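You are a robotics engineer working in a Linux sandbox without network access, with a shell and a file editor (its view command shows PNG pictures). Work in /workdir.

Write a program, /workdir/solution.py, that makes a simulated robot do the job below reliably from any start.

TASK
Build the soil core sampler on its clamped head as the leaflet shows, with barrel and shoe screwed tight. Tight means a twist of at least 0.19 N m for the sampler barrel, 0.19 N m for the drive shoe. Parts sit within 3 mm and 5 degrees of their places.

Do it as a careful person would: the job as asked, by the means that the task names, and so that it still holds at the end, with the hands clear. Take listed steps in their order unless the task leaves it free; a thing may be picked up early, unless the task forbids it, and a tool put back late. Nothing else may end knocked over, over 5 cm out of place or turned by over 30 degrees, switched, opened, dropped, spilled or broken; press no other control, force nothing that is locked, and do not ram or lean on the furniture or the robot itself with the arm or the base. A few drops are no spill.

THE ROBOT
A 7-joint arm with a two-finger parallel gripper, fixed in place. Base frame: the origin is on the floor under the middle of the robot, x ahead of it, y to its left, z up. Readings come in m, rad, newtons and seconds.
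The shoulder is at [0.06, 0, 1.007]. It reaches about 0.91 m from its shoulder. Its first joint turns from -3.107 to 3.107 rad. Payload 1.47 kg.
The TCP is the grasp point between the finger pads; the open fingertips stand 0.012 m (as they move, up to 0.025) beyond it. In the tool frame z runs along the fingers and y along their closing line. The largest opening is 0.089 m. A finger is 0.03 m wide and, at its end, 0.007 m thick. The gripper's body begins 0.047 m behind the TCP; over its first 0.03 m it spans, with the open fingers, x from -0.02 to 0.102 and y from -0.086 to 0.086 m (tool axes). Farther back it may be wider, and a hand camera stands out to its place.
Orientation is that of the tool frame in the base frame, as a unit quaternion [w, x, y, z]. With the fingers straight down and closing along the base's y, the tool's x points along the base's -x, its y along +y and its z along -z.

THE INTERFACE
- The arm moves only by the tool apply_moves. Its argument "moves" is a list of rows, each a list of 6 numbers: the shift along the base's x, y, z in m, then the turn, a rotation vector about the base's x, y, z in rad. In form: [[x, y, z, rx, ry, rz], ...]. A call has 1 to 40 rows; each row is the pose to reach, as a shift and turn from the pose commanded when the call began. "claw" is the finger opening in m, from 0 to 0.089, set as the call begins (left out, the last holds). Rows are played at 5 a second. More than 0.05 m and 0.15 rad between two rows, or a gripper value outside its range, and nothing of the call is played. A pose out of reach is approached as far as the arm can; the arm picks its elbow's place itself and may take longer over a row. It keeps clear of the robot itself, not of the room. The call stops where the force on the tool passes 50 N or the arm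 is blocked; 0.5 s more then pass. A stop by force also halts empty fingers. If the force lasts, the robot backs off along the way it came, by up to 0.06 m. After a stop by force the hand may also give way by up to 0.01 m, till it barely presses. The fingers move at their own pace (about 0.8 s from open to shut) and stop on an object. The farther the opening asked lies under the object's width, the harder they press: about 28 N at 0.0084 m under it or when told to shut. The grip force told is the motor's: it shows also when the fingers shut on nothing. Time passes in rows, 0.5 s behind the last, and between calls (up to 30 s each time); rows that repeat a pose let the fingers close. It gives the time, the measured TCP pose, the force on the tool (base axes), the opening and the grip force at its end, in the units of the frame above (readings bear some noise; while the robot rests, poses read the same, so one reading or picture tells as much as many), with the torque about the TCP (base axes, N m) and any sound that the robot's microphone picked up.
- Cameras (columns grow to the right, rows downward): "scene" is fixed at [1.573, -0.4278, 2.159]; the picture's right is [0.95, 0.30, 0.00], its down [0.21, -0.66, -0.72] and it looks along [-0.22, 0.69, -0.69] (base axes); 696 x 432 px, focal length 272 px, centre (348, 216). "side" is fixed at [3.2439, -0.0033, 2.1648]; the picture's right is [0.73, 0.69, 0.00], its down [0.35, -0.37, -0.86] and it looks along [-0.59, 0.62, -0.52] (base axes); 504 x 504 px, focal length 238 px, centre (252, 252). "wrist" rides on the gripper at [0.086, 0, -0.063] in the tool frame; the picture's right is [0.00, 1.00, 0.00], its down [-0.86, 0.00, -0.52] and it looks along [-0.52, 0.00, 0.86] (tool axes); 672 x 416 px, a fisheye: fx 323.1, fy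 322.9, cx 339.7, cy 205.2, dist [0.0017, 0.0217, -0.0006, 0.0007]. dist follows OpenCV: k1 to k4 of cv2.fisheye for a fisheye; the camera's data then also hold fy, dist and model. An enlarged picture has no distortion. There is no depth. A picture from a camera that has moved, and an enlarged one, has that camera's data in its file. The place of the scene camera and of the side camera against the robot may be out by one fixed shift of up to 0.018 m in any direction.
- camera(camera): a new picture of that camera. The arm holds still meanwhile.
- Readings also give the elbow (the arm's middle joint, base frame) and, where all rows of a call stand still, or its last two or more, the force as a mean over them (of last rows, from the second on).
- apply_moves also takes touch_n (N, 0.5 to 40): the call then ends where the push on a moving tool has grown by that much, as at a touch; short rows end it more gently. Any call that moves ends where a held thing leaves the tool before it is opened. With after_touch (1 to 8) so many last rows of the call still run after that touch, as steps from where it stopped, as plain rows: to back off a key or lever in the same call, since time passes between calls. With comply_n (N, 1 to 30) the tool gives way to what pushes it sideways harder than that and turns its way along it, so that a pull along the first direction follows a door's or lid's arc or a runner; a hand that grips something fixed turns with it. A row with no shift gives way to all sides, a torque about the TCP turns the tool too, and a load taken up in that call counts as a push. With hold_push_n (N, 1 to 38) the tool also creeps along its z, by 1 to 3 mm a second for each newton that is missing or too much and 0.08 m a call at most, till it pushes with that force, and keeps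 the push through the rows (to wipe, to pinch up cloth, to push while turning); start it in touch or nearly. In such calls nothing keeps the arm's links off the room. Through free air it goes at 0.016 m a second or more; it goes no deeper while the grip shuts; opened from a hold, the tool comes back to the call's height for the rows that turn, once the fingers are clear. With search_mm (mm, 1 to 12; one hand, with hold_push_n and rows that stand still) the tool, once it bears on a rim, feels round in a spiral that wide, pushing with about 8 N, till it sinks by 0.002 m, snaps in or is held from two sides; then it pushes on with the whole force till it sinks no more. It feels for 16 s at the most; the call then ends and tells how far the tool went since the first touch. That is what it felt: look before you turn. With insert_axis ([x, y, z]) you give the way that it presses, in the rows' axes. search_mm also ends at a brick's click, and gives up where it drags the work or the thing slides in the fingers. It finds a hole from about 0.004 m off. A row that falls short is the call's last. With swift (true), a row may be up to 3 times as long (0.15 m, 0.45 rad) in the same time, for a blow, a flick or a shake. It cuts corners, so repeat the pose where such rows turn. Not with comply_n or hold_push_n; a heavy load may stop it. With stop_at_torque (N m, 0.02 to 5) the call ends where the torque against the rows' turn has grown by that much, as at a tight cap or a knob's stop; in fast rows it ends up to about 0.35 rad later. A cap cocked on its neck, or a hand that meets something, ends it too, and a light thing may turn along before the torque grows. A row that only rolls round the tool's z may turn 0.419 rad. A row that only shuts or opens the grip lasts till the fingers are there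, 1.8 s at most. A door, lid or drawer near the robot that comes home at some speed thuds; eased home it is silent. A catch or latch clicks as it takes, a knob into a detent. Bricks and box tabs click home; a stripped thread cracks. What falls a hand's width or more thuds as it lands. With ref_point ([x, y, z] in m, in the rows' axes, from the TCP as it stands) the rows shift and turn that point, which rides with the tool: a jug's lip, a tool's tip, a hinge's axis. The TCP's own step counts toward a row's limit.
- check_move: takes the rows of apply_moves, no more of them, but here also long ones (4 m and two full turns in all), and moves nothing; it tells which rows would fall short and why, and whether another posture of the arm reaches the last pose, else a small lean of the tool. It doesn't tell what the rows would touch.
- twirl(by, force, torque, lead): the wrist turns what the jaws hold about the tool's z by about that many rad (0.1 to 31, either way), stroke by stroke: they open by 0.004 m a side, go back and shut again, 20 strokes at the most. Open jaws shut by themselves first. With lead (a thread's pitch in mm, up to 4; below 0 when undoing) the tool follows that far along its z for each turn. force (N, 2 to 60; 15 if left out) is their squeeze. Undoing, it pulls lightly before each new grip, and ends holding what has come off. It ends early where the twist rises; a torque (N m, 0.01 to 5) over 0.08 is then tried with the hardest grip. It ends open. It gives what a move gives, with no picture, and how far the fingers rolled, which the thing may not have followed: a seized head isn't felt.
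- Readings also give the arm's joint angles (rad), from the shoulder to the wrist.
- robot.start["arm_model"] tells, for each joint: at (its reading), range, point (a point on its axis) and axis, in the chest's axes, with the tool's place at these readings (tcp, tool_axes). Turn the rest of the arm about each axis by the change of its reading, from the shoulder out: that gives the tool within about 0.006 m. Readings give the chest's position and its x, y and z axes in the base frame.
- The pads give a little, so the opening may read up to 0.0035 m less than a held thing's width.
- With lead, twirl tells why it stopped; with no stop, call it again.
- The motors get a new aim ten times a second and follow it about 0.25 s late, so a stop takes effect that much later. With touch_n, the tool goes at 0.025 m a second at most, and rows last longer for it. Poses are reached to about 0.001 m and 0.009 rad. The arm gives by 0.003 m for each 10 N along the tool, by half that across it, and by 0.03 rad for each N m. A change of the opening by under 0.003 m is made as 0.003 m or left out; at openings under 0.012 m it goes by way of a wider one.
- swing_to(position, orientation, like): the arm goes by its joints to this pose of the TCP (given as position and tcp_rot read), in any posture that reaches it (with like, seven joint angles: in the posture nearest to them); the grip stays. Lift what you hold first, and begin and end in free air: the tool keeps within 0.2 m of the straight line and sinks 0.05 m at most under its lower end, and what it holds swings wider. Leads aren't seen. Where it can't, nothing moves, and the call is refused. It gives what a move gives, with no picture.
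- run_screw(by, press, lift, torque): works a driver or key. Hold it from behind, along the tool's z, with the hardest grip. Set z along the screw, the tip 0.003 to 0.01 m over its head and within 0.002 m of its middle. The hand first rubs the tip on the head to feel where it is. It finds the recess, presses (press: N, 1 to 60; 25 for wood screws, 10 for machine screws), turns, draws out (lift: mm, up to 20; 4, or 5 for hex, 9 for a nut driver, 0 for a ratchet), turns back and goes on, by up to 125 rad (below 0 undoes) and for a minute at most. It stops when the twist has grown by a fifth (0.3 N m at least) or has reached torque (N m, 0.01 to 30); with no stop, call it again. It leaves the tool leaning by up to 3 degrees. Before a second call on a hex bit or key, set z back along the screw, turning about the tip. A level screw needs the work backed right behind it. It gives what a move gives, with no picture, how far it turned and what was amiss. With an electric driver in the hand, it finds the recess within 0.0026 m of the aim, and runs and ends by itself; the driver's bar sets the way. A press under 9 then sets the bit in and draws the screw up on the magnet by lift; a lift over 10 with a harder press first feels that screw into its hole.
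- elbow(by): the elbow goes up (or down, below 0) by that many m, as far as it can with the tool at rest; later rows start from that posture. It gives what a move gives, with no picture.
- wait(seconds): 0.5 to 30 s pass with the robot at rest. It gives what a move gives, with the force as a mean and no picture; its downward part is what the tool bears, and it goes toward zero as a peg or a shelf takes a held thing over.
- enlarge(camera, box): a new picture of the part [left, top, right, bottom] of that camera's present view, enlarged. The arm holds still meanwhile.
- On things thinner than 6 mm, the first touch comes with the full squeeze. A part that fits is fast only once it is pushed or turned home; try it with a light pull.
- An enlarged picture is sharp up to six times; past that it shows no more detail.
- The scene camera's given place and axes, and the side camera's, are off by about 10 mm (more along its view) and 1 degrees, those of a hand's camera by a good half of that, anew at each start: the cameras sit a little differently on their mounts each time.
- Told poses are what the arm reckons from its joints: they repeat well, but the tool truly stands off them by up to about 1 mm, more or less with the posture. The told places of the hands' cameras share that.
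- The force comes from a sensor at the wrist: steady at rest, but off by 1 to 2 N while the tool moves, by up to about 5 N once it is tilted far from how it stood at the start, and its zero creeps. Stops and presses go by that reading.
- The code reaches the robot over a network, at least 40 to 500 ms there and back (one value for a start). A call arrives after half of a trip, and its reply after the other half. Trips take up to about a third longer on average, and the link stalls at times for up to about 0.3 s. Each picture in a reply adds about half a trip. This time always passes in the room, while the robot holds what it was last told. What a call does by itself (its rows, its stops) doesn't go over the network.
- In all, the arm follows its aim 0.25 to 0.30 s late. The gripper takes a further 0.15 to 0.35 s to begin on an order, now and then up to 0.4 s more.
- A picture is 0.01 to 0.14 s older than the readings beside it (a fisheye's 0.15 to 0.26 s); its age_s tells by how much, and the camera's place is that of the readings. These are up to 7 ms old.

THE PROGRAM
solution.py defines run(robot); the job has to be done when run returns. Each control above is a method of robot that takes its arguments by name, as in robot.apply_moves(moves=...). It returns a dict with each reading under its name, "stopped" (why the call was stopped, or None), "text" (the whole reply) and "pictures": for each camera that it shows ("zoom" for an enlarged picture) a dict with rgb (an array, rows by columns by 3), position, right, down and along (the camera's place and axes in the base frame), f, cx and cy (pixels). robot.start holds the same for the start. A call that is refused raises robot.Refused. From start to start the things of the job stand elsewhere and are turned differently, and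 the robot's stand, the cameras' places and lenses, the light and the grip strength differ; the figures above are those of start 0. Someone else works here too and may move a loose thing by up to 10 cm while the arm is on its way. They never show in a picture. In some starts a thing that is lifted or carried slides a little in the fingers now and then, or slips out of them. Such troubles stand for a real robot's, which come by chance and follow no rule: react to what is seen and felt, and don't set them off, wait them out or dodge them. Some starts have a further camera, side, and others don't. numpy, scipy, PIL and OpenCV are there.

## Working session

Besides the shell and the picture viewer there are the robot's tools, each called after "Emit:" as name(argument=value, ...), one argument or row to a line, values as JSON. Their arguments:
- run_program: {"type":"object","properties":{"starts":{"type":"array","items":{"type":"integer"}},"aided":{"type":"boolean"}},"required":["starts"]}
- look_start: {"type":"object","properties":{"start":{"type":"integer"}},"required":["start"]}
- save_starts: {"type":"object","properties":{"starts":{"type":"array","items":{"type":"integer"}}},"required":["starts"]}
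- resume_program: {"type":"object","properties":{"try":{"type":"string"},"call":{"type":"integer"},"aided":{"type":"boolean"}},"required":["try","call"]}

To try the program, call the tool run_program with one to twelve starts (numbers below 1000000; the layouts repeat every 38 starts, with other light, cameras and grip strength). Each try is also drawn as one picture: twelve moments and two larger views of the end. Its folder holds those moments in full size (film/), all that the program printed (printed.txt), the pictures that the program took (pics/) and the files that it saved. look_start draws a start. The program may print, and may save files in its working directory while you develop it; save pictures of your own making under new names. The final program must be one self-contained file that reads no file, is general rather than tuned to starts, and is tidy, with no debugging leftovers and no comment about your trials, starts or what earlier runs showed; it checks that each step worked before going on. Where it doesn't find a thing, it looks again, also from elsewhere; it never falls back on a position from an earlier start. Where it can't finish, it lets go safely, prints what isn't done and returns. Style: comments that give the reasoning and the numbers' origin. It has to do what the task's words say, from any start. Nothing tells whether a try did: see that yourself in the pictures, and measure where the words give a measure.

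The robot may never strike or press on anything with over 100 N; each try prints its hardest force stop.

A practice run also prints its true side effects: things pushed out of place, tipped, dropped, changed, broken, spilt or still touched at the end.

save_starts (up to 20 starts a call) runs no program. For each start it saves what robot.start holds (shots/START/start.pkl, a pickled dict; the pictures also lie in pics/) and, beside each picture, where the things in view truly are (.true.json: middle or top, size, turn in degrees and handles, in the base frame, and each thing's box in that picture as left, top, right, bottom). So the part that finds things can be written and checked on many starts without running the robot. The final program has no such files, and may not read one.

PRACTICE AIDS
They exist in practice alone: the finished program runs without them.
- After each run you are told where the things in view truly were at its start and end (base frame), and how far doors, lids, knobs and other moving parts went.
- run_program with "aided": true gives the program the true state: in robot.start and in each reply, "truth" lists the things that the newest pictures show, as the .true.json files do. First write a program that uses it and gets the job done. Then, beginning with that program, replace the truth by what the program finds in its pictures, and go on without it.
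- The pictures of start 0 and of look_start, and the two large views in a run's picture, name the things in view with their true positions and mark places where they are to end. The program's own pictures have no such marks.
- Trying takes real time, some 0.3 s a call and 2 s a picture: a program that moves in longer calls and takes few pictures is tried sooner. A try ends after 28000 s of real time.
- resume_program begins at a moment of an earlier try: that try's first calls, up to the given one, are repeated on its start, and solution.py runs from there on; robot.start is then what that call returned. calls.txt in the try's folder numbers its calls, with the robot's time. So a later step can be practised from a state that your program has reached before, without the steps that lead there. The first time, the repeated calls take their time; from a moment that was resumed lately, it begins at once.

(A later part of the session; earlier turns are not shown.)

View /workdir/runs/003_start8/pics/000_scene.png

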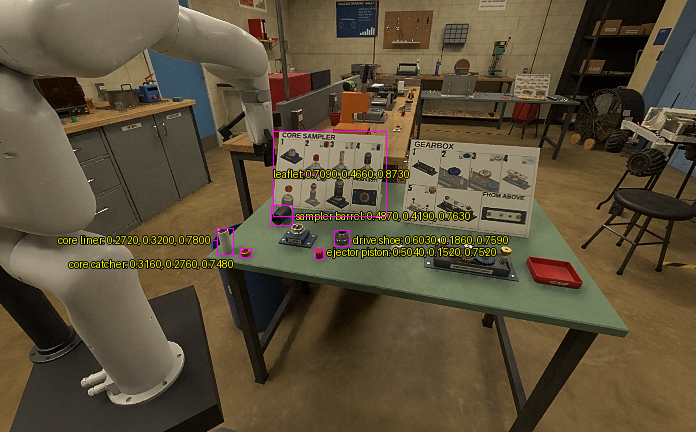

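View /workdir/runs/003_start8/pics/000_wrist.png

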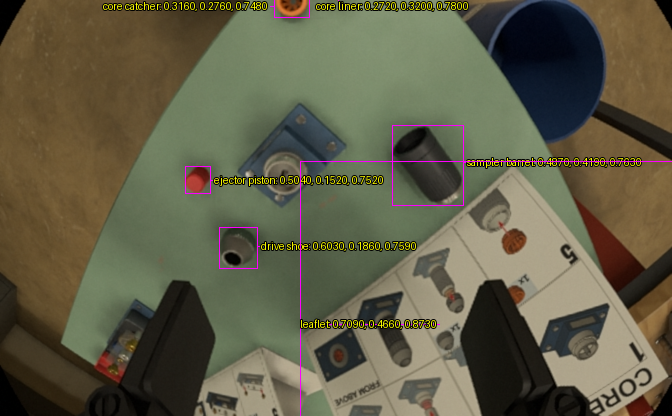

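```bash
cd /workdir; cat > solution.py <<'E'
import numpy as np
from scipy.spatial.transform import Rotation as Rot
def quat(R):
    q=Rot.from_matrix(R).as_quat(); return [q[3],q[0],q[1],q[2]]
def run(robot):
    r=robot.enlarge(camera='scene',box=[268,125,392,225]); print(r['text']); print({k:(v if k!='rgb' else v.shape) for k,v in r['pictures']['zoom'].items()})
    r=robot.enlarge(camera='scene',box=[210,190,360,270])
    r=robot.enlarge(camera='wrist',box=[220,90,360,230]); print({k:(v if k!='rgb' else v.shape) for k,v in r['pictures']['zoom'].items()})
    r=robot.enlarge(camera='wrist',box=[370,110,490,230])
    r=robot.enlarge(camera='wrist',box=[170,150,290,280])
    # face the leaflet
    n=np.array([np.cos(np.radians(49)),np.sin(np.radians(49)),0])
    c=np.array([0.709,0.466,0.873])-0.04*n
    al=n*np.cos(0.45)+np.array([0,0,-1])*np.sin(0.45)
    right=np.cross(al,[0,0,1]); right/=np.linalg.norm(right); down=np.cross(al,right)
    # camera axes in tool frame
    for sgn in (-1,):
        Ct=np.array([[0,1,0],[-0.8567,0,-0.5158],[-0.5158,0,0.8567]]).T
        C=np.array([sgn*right,sgn*down,al]).T
        R=C@Ct.T
        cam=c-0.33*al+np.array([0,0,0.03])
        p=cam-R@np.array([0.086,0,-0.063])
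        print(p,R)
        try:
            r=robot.swing_to(position=list(map(float,p)),orientation=list(map(float,quat(R))))
            print(r['text'])
        except robot.Refused as e: print(e)
        r=robot.camera(camera='wrist')
        for b in ([130,60,350,210],[330,60,550,210],[130,190,350,340],[330,190,550,340]):
            robot.enlarge(camera='wrist',box=b)
E
```

```text
(no output)
```

Emit:
run_program(
  starts=[8],
  aided=true,
)

```text
start 8: the program ran to its end; ended at 7 s after 11 calls; force stops 0; side effects: none; picture: runs/004_start8/film.png
truly, at the start (base frame, m): ejector piston middle [0.504, 0.152, 0.752], turned -168.0 degrees; core liner middle [0.272, 0.32, 0.78], turned -10.0 degrees; core catcher middle [0.316, 0.276, 0.748], turned -112.0 degrees; sampler barrel middle [0.487, 0.419, 0.763], turned 40.0 degrees; drive shoe middle [0.603, 0.186, 0.759], turned -108.0 degrees; leaflet middle [0.709, 0.466, 0.873], turned -41.0 degrees
truly, at the end (base frame, m): ejector piston middle [0.504, 0.152, 0.752], turned -168.0 degrees; core liner middle [0.272, 0.32, 0.78], turned -10.0 degrees; core catcher middle [0.316, 0.276, 0.748], turned -112.0 degrees; sampler barrel middle [0.487, 0.419, 0.763], turned 40.0 degrees; drive shoe middle [0.603, 0.186, 0.759], turned -108.0 degrees; leaflet middle [0.709, 0.466, 0.873], turned -41.0 degrees; idler middle [0.728, 0.049, 0.751], turned -37.0 degrees
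4.32 times; it has an f, cx and cy of its own
{'position': array([ 0.2348, -0.4757,  1.2817]), 'right': array([ 0.8545, -0.5194,  0.    ]), 'down': array([-0.2635, -0.4335, -0.8618]), 'along': array([ 0.4476,  0.7364, -0.5073]), 'f': 1233.1, 'cx': 425.8, 'cy': 393.1, 'age_s': 0.043, 'rgb': (432, 696, 3)}
{'position': array([0.3421, 0.3184, 1.0825]), 'right': array([-1.3e-03,  1.0e+00,  9.0e-04]), 'down': array([8.552e-01, 6.000e-04, 5.184e-01]), 'along': array([ 0.5184,  0.0014, -0.8552]), 'f': 1424.4, 'cx': 578.3, 'cy': 557.0, 'age_s': 0.173, 'rgb': (672, 672, 3)}
[0.55765142 0.29189337 1.04084921] [[-0.54917756 -0.75470958  0.35890222]
 [-0.63175651  0.65605903  0.41286977]
 [-0.54705781  0.         -0.83708559]]
time_s: 6.7
position: [0.5574, 0.2914, 1.0406]
tcp_rot: [0.258, -0.398, 0.872, 0.12]
contact_force: [0.1, 0.0, 0.2]
ft_torque: [-0.01, 0.02, 0.0]
width: 0.0888
gripper_force: 0.2
joint angles: [0.501, -0.021, -0.017, 2.065, 0.374, 0.586, 2.51]
elbow: [0.101, 0.0209, 1.3011]
chest position: [0.0001, 0.0, 1.0068]
chest axes: [[1.0, 0.0, 0.0], [0.0, 1.0, 0.0], [0.0, 0.0, 1.0]]
```

```bash
cd /workdir; ls -R runs/004_start8; cat runs/004_start8/calls.txt; cat runs/004_start8/pics/001*.json
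```

```text
runs/004_start8:
calls.txt
film
film.png
pics
printed.txt
solution.py

runs/004_start8/film:
00_0s.png
01_0s.png
02_0s.png
03_7s.png
04_7s.png
05_7s.png
06_7s.png
07_7s.png
08_7s.png
09_7s.png
10_7s.png
11_7s.png

runs/004_start8/pics:
000_scene.json
000_scene.png
000_side.json
000_side.png
000_wrist.json
000_wrist.png
001_zoom.json
001_zoom.png
002_zoom.json
002_zoom.png
003_zoom.json
003_zoom.png
004_zoom.json
004_zoom.png
005_zoom.json
005_zoom.png
008_wrist.json
008_wrist.png
009_zoom.json
009_zoom.png
010_zoom.json
010_zoom.png
011_zoom.json
011_zoom.png
012_zoom.json
012_zoom.png
1 0.1 s enlarge
2 0.1 s enlarge
3 0.2 s enlarge
4 0.3 s enlarge
5 0.4 s enlarge
6 6.7 s swing_to
7 6.8 s camera
8 6.8 s enlarge
9 6.9 s enlarge
10 7.0 s enlarge
11 7.1 s enlarge
{"position": [0.2348, -0.4757, 1.2817], "right": [0.8545, -0.5194, 0.0], "down": [-0.2635, -0.4335, -0.8618], "along": [0.4476, 0.7364, -0.5073], "f": 1233.1, "cx": 425.8, "cy": 393.1, "age_s": 0.043}
```

View /workdir/runs/004_start8/pics/001_zoom.png

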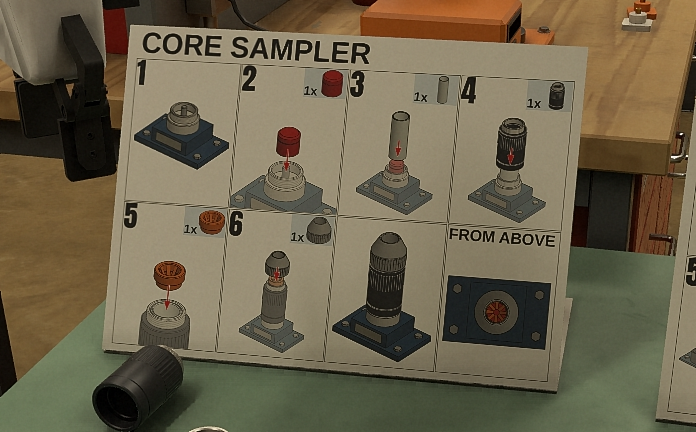

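View /workdir/runs/004_start8/pics/008_wrist.png

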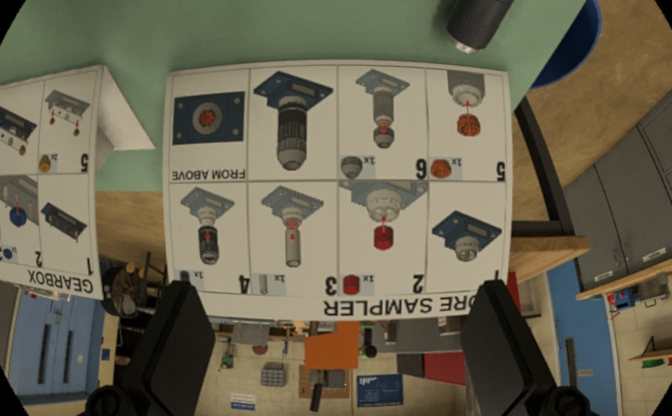

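View /workdir/runs/004_start8/pics/002_zoom.png

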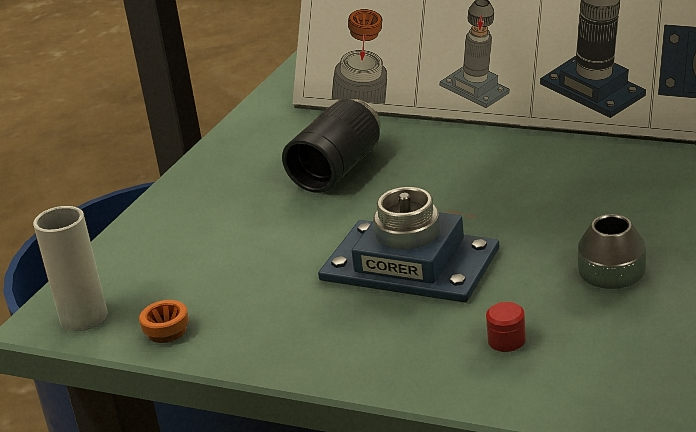

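View /workdir/runs/004_start8/pics/003_zoom.png

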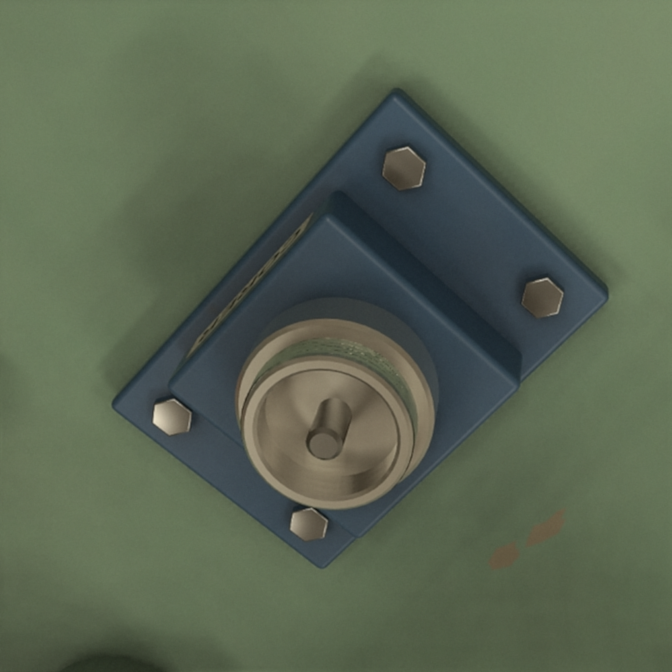

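```bash
cd /workdir/runs/004_start8/pics; python3 -c "
import cv2,numpy as np
ims=[cv2.imread(f'{i:03d}_zoom.png') for i in (9,10,11,12)]
print([i.shape for i in ims])
a=np.vstack([np.hstack(ims[:2]),np.hstack(ims[2:])])[::-1,::-1]
cv2.imwrite('/tmp/leaf.png',a)
cv2.imwrite('/tmp/b.png',np.hstack([cv2.imread('004_zoom.png'),cv2.imread('005_zoom.png')]))
"
```

```text
[(672, 672, 3), (672, 672, 3), (672, 672, 3), (672, 672, 3)]
```

View /tmp/leaf.png

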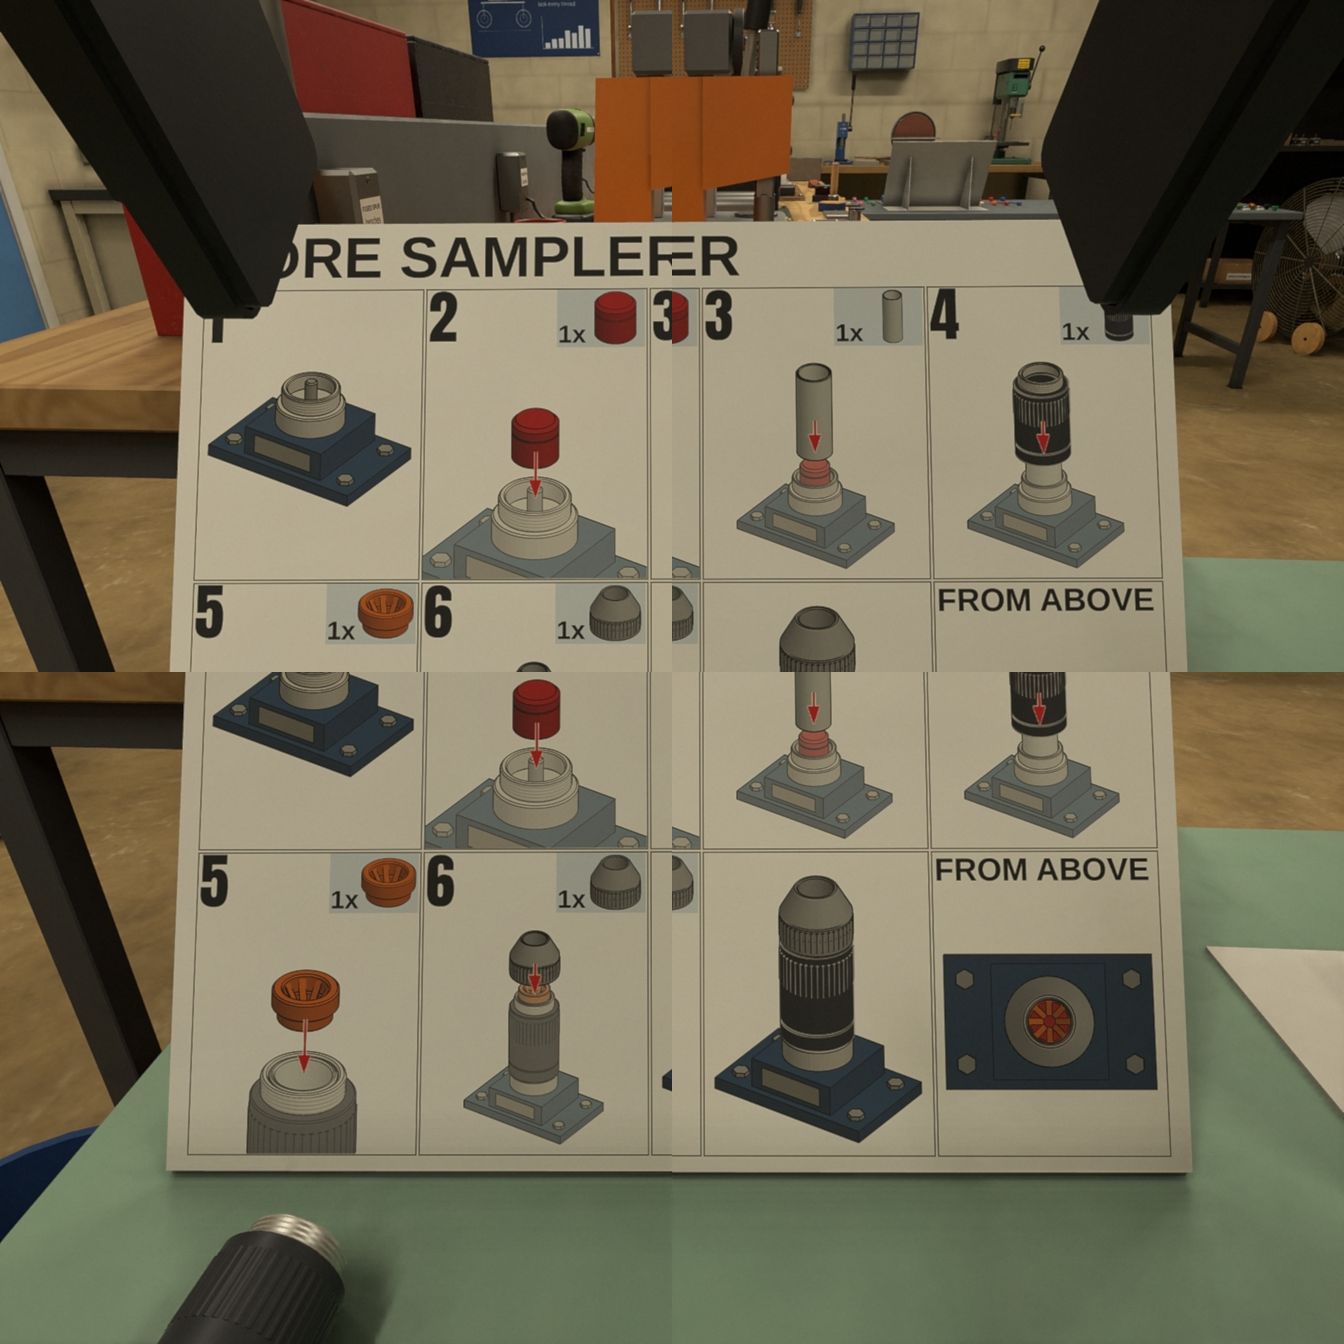

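View /tmp/b.png

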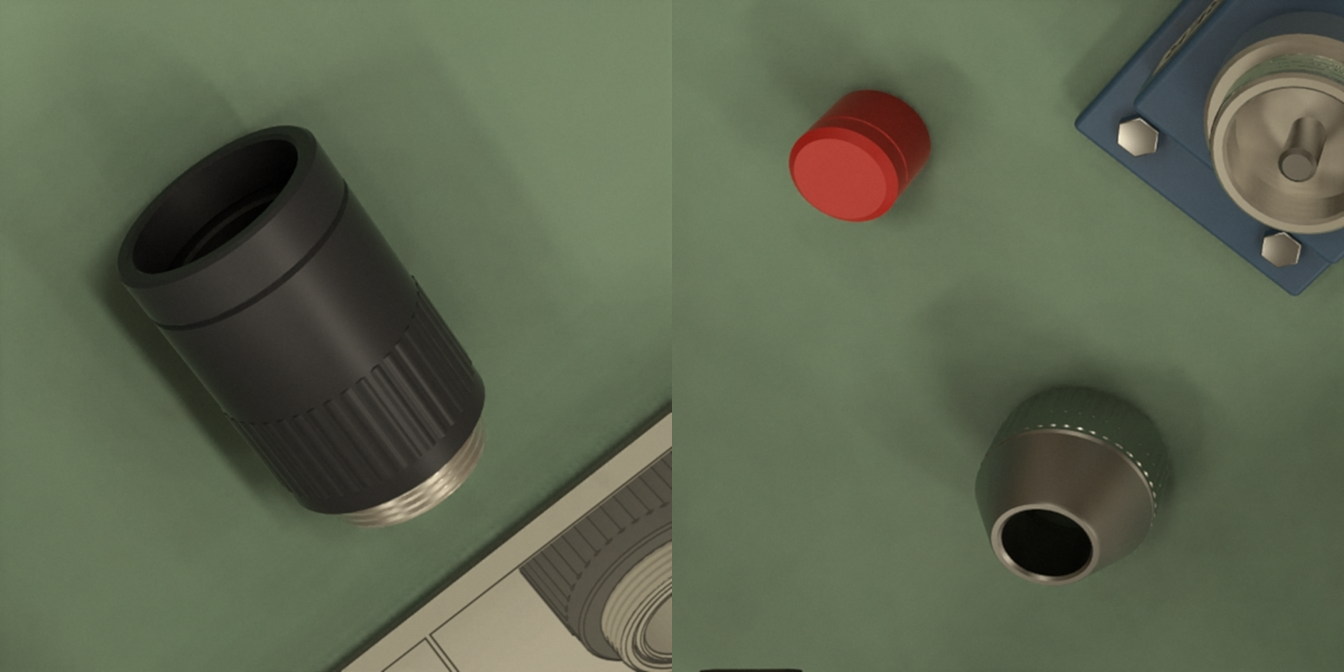

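```bash
cd /workdir; cat > /tmp/m.py <<'E'
import pickle,cv2,numpy as np
ims=[]
for i in range(38):
    s=pickle.load(open(f'shots/{i}/start.pkl','rb'))
    im=cv2.resize(s['pictures']['wrist']['rgb'][:,:,::-1],(336,208),interpolation=cv2.INTER_AREA).copy()
    cv2.putText(im,str(i),(5,20),0,0.7,(0,255,255),2); ims.append(im)
    w=s['pictures']['wrist']
    if i<8: print(i,s['chest position'],w['f'],w['cx'],w['cy'],w['dist'],w['rgb'].shape,s['pictures']['scene']['rgb'].shape,s['pictures']['scene']['f'],s['width'])
ims+= [np.zeros_like(ims[0])]*2
cv2.imwrite('/tmp/m.png',np.vstack([np.hstack(ims[i:i+5]) for i in range(0,40,5)]))
print(set((pickle.load(open(f'shots/{i}/start.pkl','rb'))['pictures']['wrist']['rgb'].shape) for i in range(38)))
print([pickle.load(open(f'shots/{i}/start.pkl','rb'))['chest position'][2] for i in range(38)])
E
python3 /tmp/m.py
```

```text
0 [-0.0, 0.0, 1.007] 323.1 339.7 205.2 [ 0.0017  0.0217 -0.0006  0.0007] (416, 672, 3) (432, 696, 3) 271.5 0.0888
1 [-0.0001, 0.0001, 1.0069] 323.1 339.7 205.2 [ 0.0017  0.0217 -0.0006  0.0007] (416, 672, 3) (432, 696, 3) 511.9 0.0888
2 [-0.0, 0.0002, 1.0071] 323.1 339.7 205.2 [ 0.0017  0.0217 -0.0006  0.0007] (416, 672, 3) (432, 696, 3) 287.4 0.0889
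3 [-0.0001, 0.0, 1.007] 323.1 339.7 205.2 [ 0.0017  0.0217 -0.0006  0.0007] (416, 672, 3) (432, 696, 3) 278.8 0.0888
4 [0.0, 0.0001, 1.0069] 323.1 339.7 205.2 [ 0.0017  0.0217 -0.0006  0.0007] (416, 672, 3) (432, 696, 3) 289.5 0.0887
5 [0.0001, -0.0, 1.007] 323.1 339.7 205.2 [ 0.0017  0.0217 -0.0006  0.0007] (416, 672, 3) (432, 696, 3) 337.4 0.0889
6 [0.0001, -0.0, 1.007] 323.1 339.7 205.2 [ 0.0017  0.0217 -0.0006  0.0007] (416, 672, 3) (432, 696, 3) 593.5 0.0887
7 [-0.0001, -0.0001, 1.0071] 323.1 339.7 205.2 [ 0.0017  0.0217 -0.0006  0.0007] (416, 672, 3) (432, 696, 3) 292.8 0.0888
{(416, 672, 3)}
[1.007, 1.0069, 1.0071, 1.007, 1.0069, 1.007, 1.007, 1.0071, 1.0068, 1.007, 1.0069, 1.0071, 1.007, 1.007, 1.0072, 1.0071, 1.0069, 1.007, 1.0071, 1.007, 1.0069, 1.0068, 1.0068, 1.0069, 1.007, 1.0069, 1.0071, 1.007, 1.007, 1.0071, 1.0069, 1.007, 1.0069, 1.007, 1.0071, 1.007, 1.0068, 1.007]
```

View /tmp/m.png

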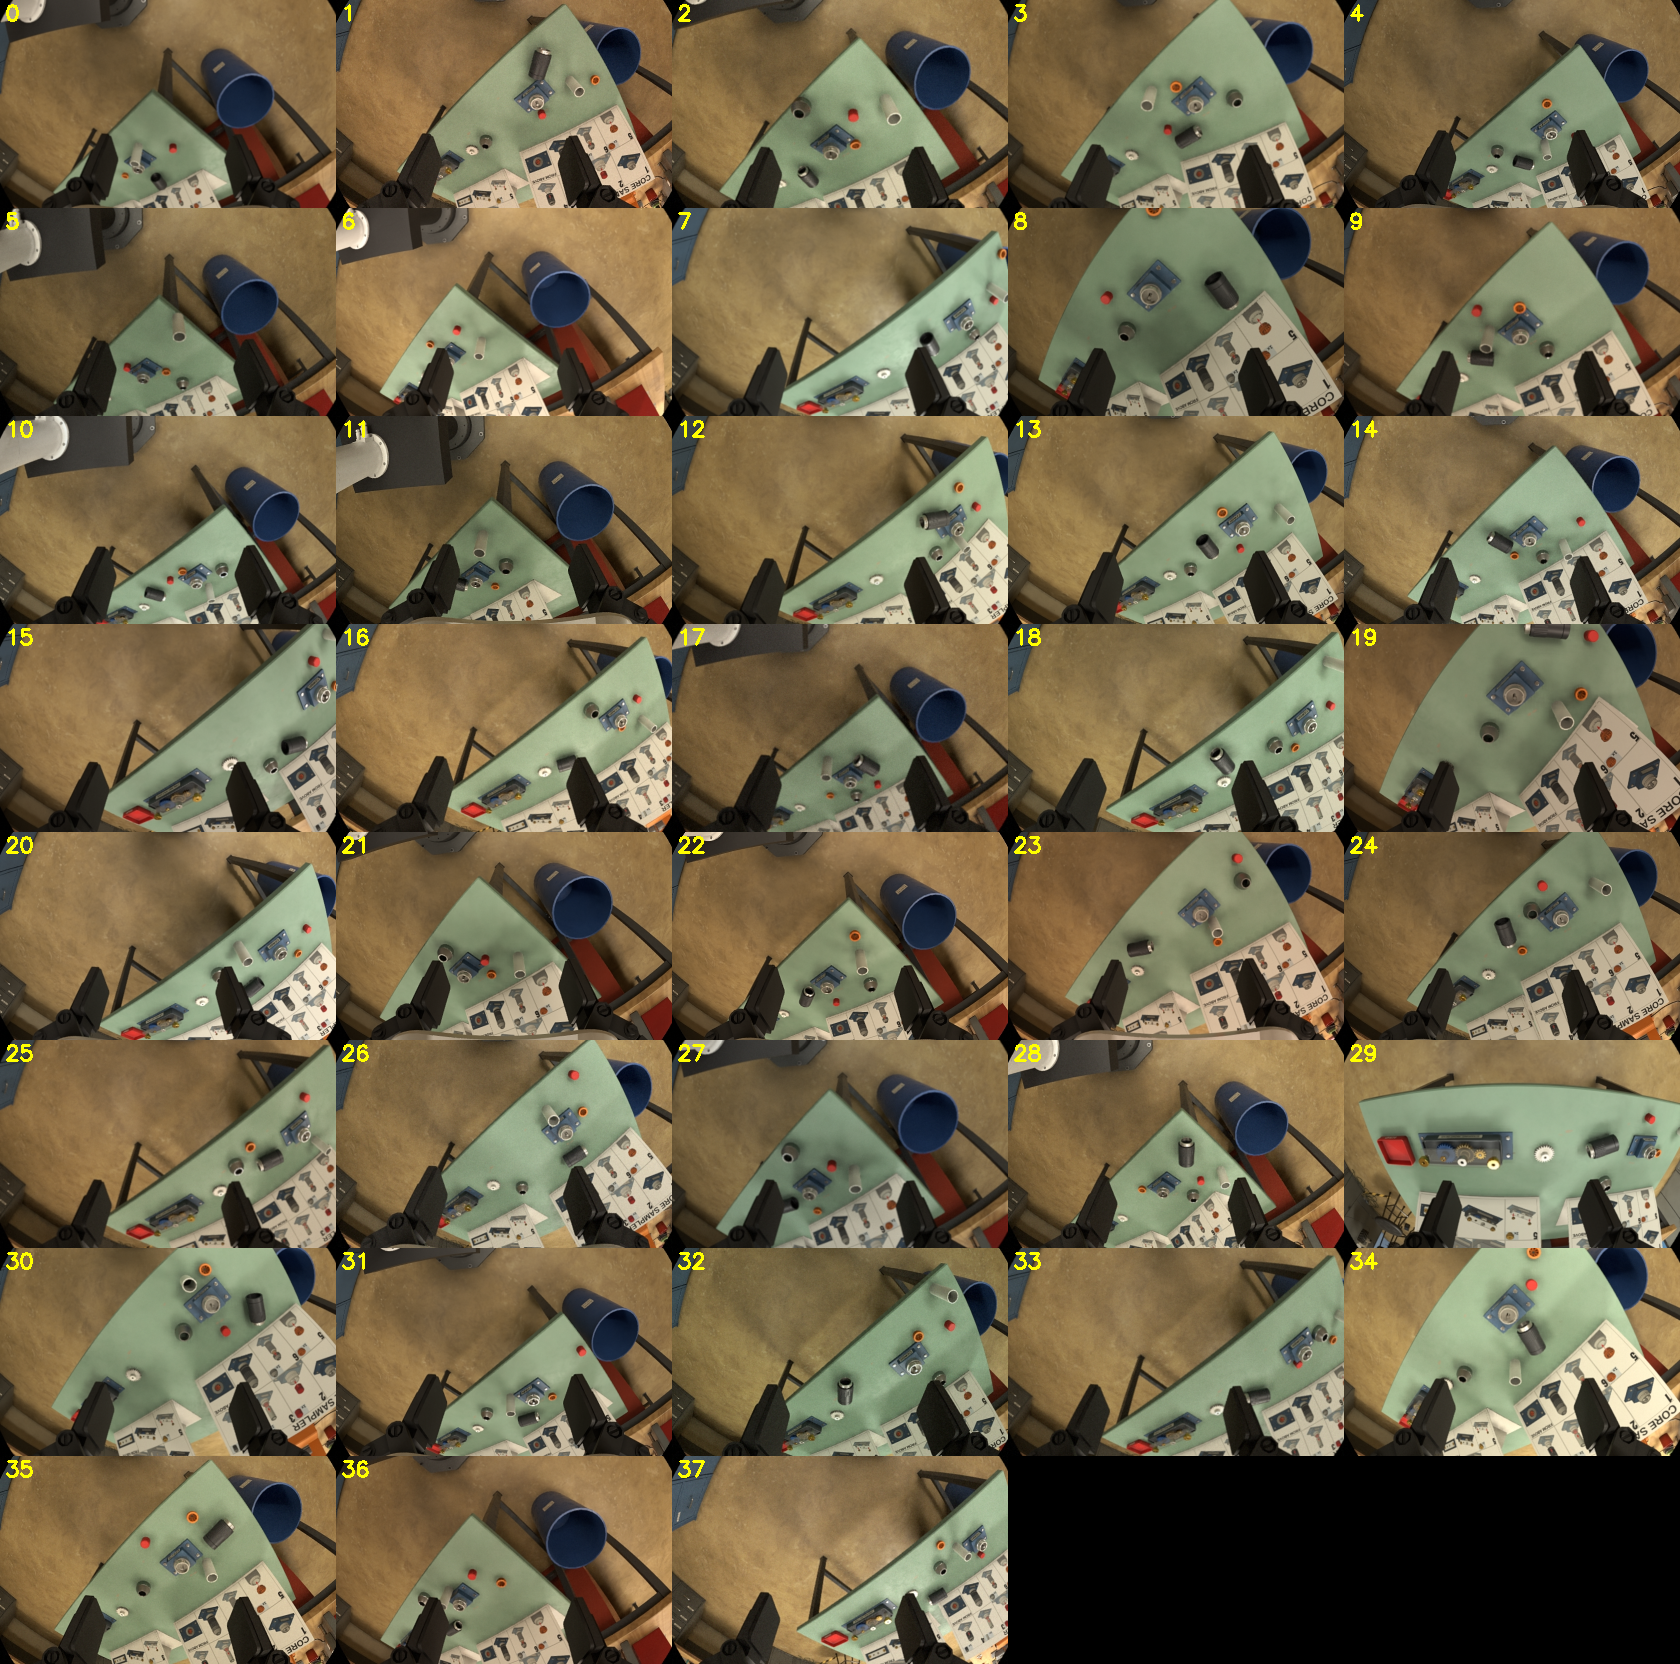

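```bash
cd /workdir; mkdir -p dev
cat > dev/x0.py <<'E'
import pickle, numpy as np, cv2
from scipy.spatial.transform import Rotation as Rot
np.set_printoptions(precision=4,suppress=True,linewidth=200)
UP=np.array([0,0,1.])
def rv(v): return Rot.from_rotvec(v).as_matrix()
def logR(R): return Rot.from_matrix(R).as_rotvec()
def quat(R):
    q=Rot.from_matrix(R).as_quat(); return [float(q[3]),float(q[0]),float(q[1]),float(q[2])]
def unq(q): return Rot.from_quat([q[1],q[2],q[3],q[0]]).as_matrix()
def tool(yaw,pitch=0.):
    """yaw: azimuth of tool -x (way the camera looks); pitch>0: fingers point that way, camera low"""
    return rv(UP*yaw)@rv([0,-pitch,0])@np.diag([-1.,1,-1])
class Arm:
    def __init__(s,robot):
        s.r=robot; s.take(robot.start); s.shots=[]
        w=robot.start['pictures'].get('wrist') if robot.start.get('pictures') else None
        s.Cp=np.array([0.086,0,-0.063]); s.CR=np.array([[0,1,0],[-0.8557,0,-0.5175],[-0.5175,0,0.8557]]).T
        if w is not None:
            s.Cp=s.R.T@(w['position']-s.p); s.CR=s.R.T@np.array([w['right'],w['down'],w['along']]).T
    def take(s,r):
        if 'position' in r:
            s.last=r; s.p=np.array(r['position']); s.R=unq(r['tcp_rot']); s.q=np.array(r['joint angles']); s.w=r['width']
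        return r
    def show(s,tag=''):
        r=s.last
        print(tag,'t',r['time_s'],'p',s.p,'F',r['contact_force'],'T',r['ft_torque'],'w',r['width'],r['gripper_force'],'stop',r['stopped'])
        ex=[l for l in r['text'].split('\n') if not l.startswith(('time_s','position','tcp_rot','contact_force','ft_torque','width','gripper_force','joint angles','elbow','chest'))]
        if ex: print('    ',ex)
    def go(s,p,R=None,step=0.04,turn=0.13,rot=None,**k):
        d=np.array(p)-s.p; w=logR((s.R if R is None else R)@s.R.T) if rot is None else np.array(rot)
        n=int(max(1,np.ceil(max(np.linalg.norm(d)/step,np.linalg.norm(w)/turn))))
        if n>40:
            s.go(s.p+d/2,rot=w/2,step=step,turn=turn,**k); return s.go(p,rot=w/2,step=step,turn=turn,**k)
        rows=[[float(x) for x in np.r_[d,w]*(i+1)/n] for i in range(n)]
        return s.take(s.r.apply_moves(moves=rows,**k))
    def rel(s,d,n=1,w=(0,0,0),**k):
        rows=[[float(x) for x in np.r_[d,w]*(i+1)/n] for i in range(n)]
        return s.take(s.r.apply_moves(moves=rows,**k))
    def claw(s,w,n=1): return s.take(s.r.apply_moves(moves=[[0]*6]*n,claw=w))
    def swing(s,p,R,like=None):
        k={} if like is None else {'like':[float(x) for x in like]}
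        return s.take(s.r.swing_to(position=[float(x) for x in p],orientation=quat(R),**k))
    def pix(s,P):
        v=(s.R@s.CR).T@(np.array(P)-s.p-s.R@s.Cp); rho=np.hypot(v[0],v[1]); th=np.arctan2(rho,v[2])
        td=th*(1+0.0017*th**2+0.0217*th**4)
        return np.array([339.7,205.2])+323*td*v[:2]/max(rho,1e-9),np.linalg.norm(v)
    def zoom(s,P,rad,tag=''):
        c,d=s.pix(P); h=max(40,323*rad/d)
        box=[int(max(0,c[0]-h)),int(max(0,c[1]-h)),int(min(672,c[0]+h)),int(min(416,c[1]+h))]
        r=s.take(s.r.enlarge(camera='wrist',box=box))
        s.shots.append(dict(tag=tag,pic=r['pictures']['zoom'],p=s.p,R=s.R,box=box,q=s.q,keys=list(r)))
    def cam(s,name='wrist',tag=''):
        r=s.take(s.r.camera(camera=name)); s.shots.append(dict(tag=tag,pic=r['pictures'][name],p=s.p,R=s.R,q=s.q))
    def zscene(s,P,rad,name='scene',tag=''):
        c=s.r.start['pictures'][name] if not hasattr(s,'sc') else s.sc
        v=np.array([c['right'],c['down'],c['along']])@(np.array(P)-c['position']); u=np.array([c['cx'],c['cy']])+c['f']*v[:2]/v[2]; h=c['f']*rad/v[2]
        r=s.take(s.r.enlarge(camera=name,box=[int(max(0,u[0]-h*1.5)),int(max(0,u[1]-h)),int(min(696,u[0]+h*1.5)),int(min(432,u[1]+h))]))
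        s.shots.append(dict(tag=tag,pic=r['pictures']['zoom'],p=s.p,R=s.R,q=s.q))
    def save(s): pickle.dump(s.shots,open('shots.pkl','wb'))
E
cat dev/x0.py > solution.py; cat >> solution.py <<'E'
def run(robot):
    a=Arm(robot); print(a.Cp,a.CR)
    H=np.array([0.486,0.261,0.785])
    def view(P,rad,yaw,pitch,d,tag):
        R=tool(yaw,pitch); p=P-(R@a.CR)[:,2]*d-R@a.Cp
        cur=np.arctan2(-a.R[1,0],-a.R[0,0])
        # yaw unwrapped so that j7 keeps in range: from about 0.4 down to -5.4
        u=lambda y:(y-0.45)%(2*np.pi)+0.45-2*np.pi
        hi=max(a.p[2],p[2],0.9)
        a.go([a.p[0],a.p[1],hi],tool(cur))
        a.go([p[0],p[1],hi],rot=UP*(u(yaw)-u(cur)))
        a.go(p,R); print(tag,'err',a.p-p,logR(a.R@R.T),a.q,a.last['stopped'])
        a.zoom(P,rad,tag)
    for yaw,pitch,d in [(0,0,0.22),(-1,0,0.22),(-2,0,0.22),(-3,0,0.22),(-4,0,0.22),(-5,0,0.22),(-3,-0.5,0.2),(-1.5,-0.5,0.3),(-0.2,-0.5,0.2),(0.2,0.5,0.22)]:
        view(H,0.04,yaw,pitch,d,'head')
    for n,P,rad in [('piston',[0.504,0.152,0.752],0.025),('shoe',[0.603,0.186,0.759],0.04),('catcher',[0.316,0.276,0.748],0.025),('liner',[0.272,0.32,0.78],0.055),('barrel',[0.487,0.419,0.763],0.06)]:
        for yaw,pitch,d in {'piston':[(0,0,0.2),(0.2,0.55,0.2),(-1,-0.5,0.2)],'shoe':[(0,0,0.22),(-1,-0.5,0.2),(0.3,0.3,0.24)],'catcher':[(-2,0,0.22),(-1.6,-0.5,0.22),(-4.3,0.65,0.22)],
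              'liner':[(-3,0,0.25),(-3,-0.5,0.25),(-4.1,0.6,0.22)],'barrel':[(0.35,0,0.24),(-1,-0.5,0.24),(-4.6,0.3,0.24)]}[n]:
            view(np.array(P),rad,yaw,pitch,d,n)
    a.save()
E
```

```text
(no output)
```

Emit:
run_program(
  starts=[8],
  aided=true,
)

```text
start 8: the program ran to its end; ended at 130 s after 100 calls; force stops 0; side effects: none; picture: runs/005_start8/film.png
truly, at the start (base frame, m): ejector piston middle [0.504, 0.152, 0.752], turned -168.0 degrees; core liner middle [0.272, 0.32, 0.78], turned -10.0 degrees; core catcher middle [0.316, 0.276, 0.748], turned -112.0 degrees; sampler barrel middle [0.487, 0.419, 0.763], turned 40.0 degrees; drive shoe middle [0.603, 0.186, 0.759], turned -108.0 degrees; leaflet middle [0.709, 0.466, 0.873], turned -41.0 degrees
truly, at the end (base frame, m): ejector piston middle [0.504, 0.152, 0.752], turned -168.0 degrees; core liner middle [0.272, 0.32, 0.78], turned -10.0 degrees; core catcher middle [0.316, 0.276, 0.748], turned -112.0 degrees; sampler barrel middle [0.487, 0.419, 0.763], turned 40.0 degrees; drive shoe middle [0.603, 0.186, 0.759], turned -108.0 degrees; leaflet middle [0.709, 0.466, 0.873], turned -41.0 degrees; idler middle [0.728, 0.049, 0.751], turned -37.0 degrees
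  0.248 -0.283  1.909  0.077  0.997  0.332] None
head err [0.     0.0001 0.0007] [-0.001   0.0027 -0.0018] [ 0.852  0.185 -0.375  1.995  0.082  0.977  1.297] None
head err [0.0003 0.0003 0.0005] [-0.0032 -0.0024 -0.0034] [ 0.925  0.103 -0.422  2.098  0.045  0.951  2.34 ] None
head err [-0.0011  0.0004 -0.0005] [ 0.0027 -0.0005  0.0017] [ 0.763 -0.094 -0.18   2.543 -0.777  0.318  1.138] None
head err [-0.0003 -0.0004 -0.0003] [-0.0026  0.0023 -0.0001] [ 0.759 -0.049 -0.454  2.112  0.548  1.026 -1.614] None
head err [-0.0007 -0.0009  0.    ] [ 0.0022 -0.0025 -0.0012] [ 0.602  0.625 -0.307  1.415  0.415  1.581 -2.724] None
head err [-0.0003  0.0005 -0.0007] [-0.0036  0.0019 -0.0002] [ 0.686 -0.218 -0.073  2.691 -0.81   0.293 -1.991] None
piston err [-0.0002 -0.0004  0.0005] [0. 0. 0.] [ 0.744  0.099 -0.405  2.262  0.054  0.789 -2.84 ] None
piston err [-0.0003 -0.0009 -0.0002] [-0.0006  0.0044 -0.0002] [ 1.482 -0.363 -1.309  2.712 -1.717  0.295 -1.611] None
piston err [ 0.0004 -0.0002  0.0002] [-0.0033  0.0001 -0.0071] [ 2.196 -0.724 -1.963  1.96  -0.229  1.079 -1.815] None
shoe err [-0.0003  0.0004 -0.0003] [ 0.     0.002 -0.004] [ 2.531 -0.698 -1.957  1.801 -0.71   1.15  -2.327] None
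shoe err [ 0.0001 -0.0012 -0.0001] [ 0.0003 -0.0046 -0.0022] [ 2.552 -0.951 -2.107  1.452 -0.318  1.265 -1.759] None
shoe err [ 0.0002 -0.0001  0.0005] [ 0.0035  0.0042 -0.0049] [ 2.005 -0.499 -1.635  2.304 -0.869  0.66  -2.484] None
catcher err [-0.0001 -0.0002 -0.0003] [-0.004  -0.0049  0.0017] [ 1.742 -0.134 -0.89   2.426 -0.154  0.806 -0.18 ] None
catcher err [ 0.0001 -0.0001  0.0003] [-0.0028  0.0039  0.0025] [ 1.545 -0.757 -1.154  2.854 -0.552  0.459 -0.635] None
catcher err [ 0.0004 -0.0004 -0.0002] [ 0.003   0.0006 -0.002 ] [ 1.602 -0.222 -1.37   2.615  0.62   0.789  0.918] None
liner err [ 0.0007 -0.001   0.0003] [ 0.0081 -0.0014  0.0006] [ 1.351 -0.166 -0.436  2.313 -0.079  0.972  0.824] None
liner err [0.0003 0.0009 0.0008] [ 0.0055  0.0085 -0.0037] [ 1.311 -0.478 -0.049  2.683 -0.654  0.815  1.555] None
liner err [ 0.0007 -0.0001  0.0003] [-0.0019 -0.0061 -0.0019] [ 1.321 -0.195 -0.874  2.557  0.576  0.892  1.012] None
barrel err [ 0.0002 -0.0005 -0.0004] [0.0032 0.0046 0.004 ] [ 1.07   0.382 -0.309  1.744  0.138  1.037 -2.782] None
barrel err [-0.      0.0004 -0.0006] [-0.0002  0.0006 -0.0056] [ 0.857  0.506 -0.387  1.621  0.747  1.197 -1.963] None
barrel err [ 0.0005  0.0006 -0.0001] [-0.0014 -0.0002  0.0021] [ 1.56   0.574 -1.147  1.918  0.949  1.065  1.44 ] None
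```

```bash
cd /workdir; head -8 runs/005_start8/printed.txt; cat > dev/mont.py <<'E'
import sys,pickle,cv2,numpy as np
def mont(ims,cols,size,out='/tmp/m.png',labels=None):
    o=[]
    for i,im in enumerate(ims):
        h,w=im.shape[:2]; k=size/max(h,w); im=cv2.resize(im,(int(round(w*k)),int(round(h*k))),interpolation=cv2.INTER_AREA)
        cv2.putText(im,str(labels[i] if labels else i),(3,14),0,0.5,(0,255,255),1); o.append(im)
    H=max(i.shape[0] for i in o); W=max(i.shape[1] for i in o)
    o=[np.pad(i,((0,H-i.shape[0]),(0,W-i.shape[1]),(0,0))) for i in o]
    while len(o)%cols: o.append(np.zeros_like(o[0]))
    cv2.imwrite(out,np.vstack([np.hstack(o[i:i+cols]) for i in range(0,len(o),cols)]))
if __name__=='__main__':
    if sys.argv[3].endswith('.pkl'):
        S=pickle.load(open(sys.argv[3],'rb')); idx=[int(x) for x in sys.argv[4:]] or range(len(S))
        mont([S[i]['pic']['rgb'][:,:,::-1].copy() for i in idx],int(sys.argv[1]),int(sys.argv[2]),labels=[f"{i} {S[i]['tag']}" for i in idx])
    else: mont([cv2.imread(f) for f in sys.argv[3:]],int(sys.argv[1]),int(sys.argv[2]),labels=[f.split('/')[-1] for f in sys.argv[3:]])
E
python3 dev/mont.py 5 330 runs/005_start8/shots.pkl; python3 -c "
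import pickle
S=pickle.load(open('runs/005_start8/shots.pkl','rb'))
print(S[0]['keys'])
for s in S[:3]: print(s['box'],{k:v for k,v in s['pic'].items() if k!='rgb'})"
```

```text
[ 0.086  -0.0009 -0.0627] [[ 0.0012 -0.8554 -0.5181]
 [ 1.      0.0005  0.0015]
 [-0.001  -0.5181  0.8554]]
head err [ 0.0008 -0.0005  0.0005] [0. 0. 0.] [ 0.593  0.084 -0.014  2.108  0.002  0.948 -2.564] None
head err [0.001  0.0003 0.0004] [-0.0008  0.0027  0.0029] [ 0.642  0.164 -0.038  2.009  0.009  0.972 -1.546] None
head err [-0.0006  0.0002  0.0004] [-0.0006 -0.0028  0.0061] [ 0.686  0.23  -0.113  1.922  0.03   0.99  -0.588] None
head err [-0.0005  0.0005  0.    ] [-0.004  -0.0003  0.0006] [ 0.792  0.248 -0.283  1.909  0.077  0.997  0.332] None
head err [0.     0.0001 0.0007] [-0.001   0.0027 -0.0018] [ 0.852  0.185 -0.375  1.995  0.082  0.977  1.297] None
['stopped', 'text', '5.57 times; it has an f, cx and cy of its own', 'truth', 'pictures']
[281, 145, 399, 262] {'position': array([0.3727, 0.2597, 0.9737]), 'right': array([-9.e-04,  1.e+00,  5.e-04]), 'down': array([8.557e-01, 6.000e-04, 5.175e-01]), 'along': array([ 5.175e-01,  8.000e-04, -8.557e-01]), 'f': 1799.2, 'cx': 334.2, 'cy': 345.9, 'age_s': 0.191}
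[279, 146, 397, 263] {'position': array([0.4261, 0.3568, 0.9737]), 'right': array([ 0.8394,  0.5435, -0.001 ]), 'down': array([ 0.4658, -0.7184,  0.5166]), 'along': array([ 0.2801, -0.4341, -0.8562]), 'f': 1799.2, 'cx': 345.5, 'cy': 339.8, 'age_s': 0.19}
[281, 146, 398, 263] {'position': array([0.5332, 0.3641, 0.9736]), 'right': array([ 0.9117, -0.4108,  0.0025]), 'down': array([-0.3531, -0.7803,  0.5163]), 'along': array([-0.2101, -0.4715, -0.8564]), 'f': 1814.4, 'cx': 337.0, 'cy': 340.3, 'age_s': 0.189}
```

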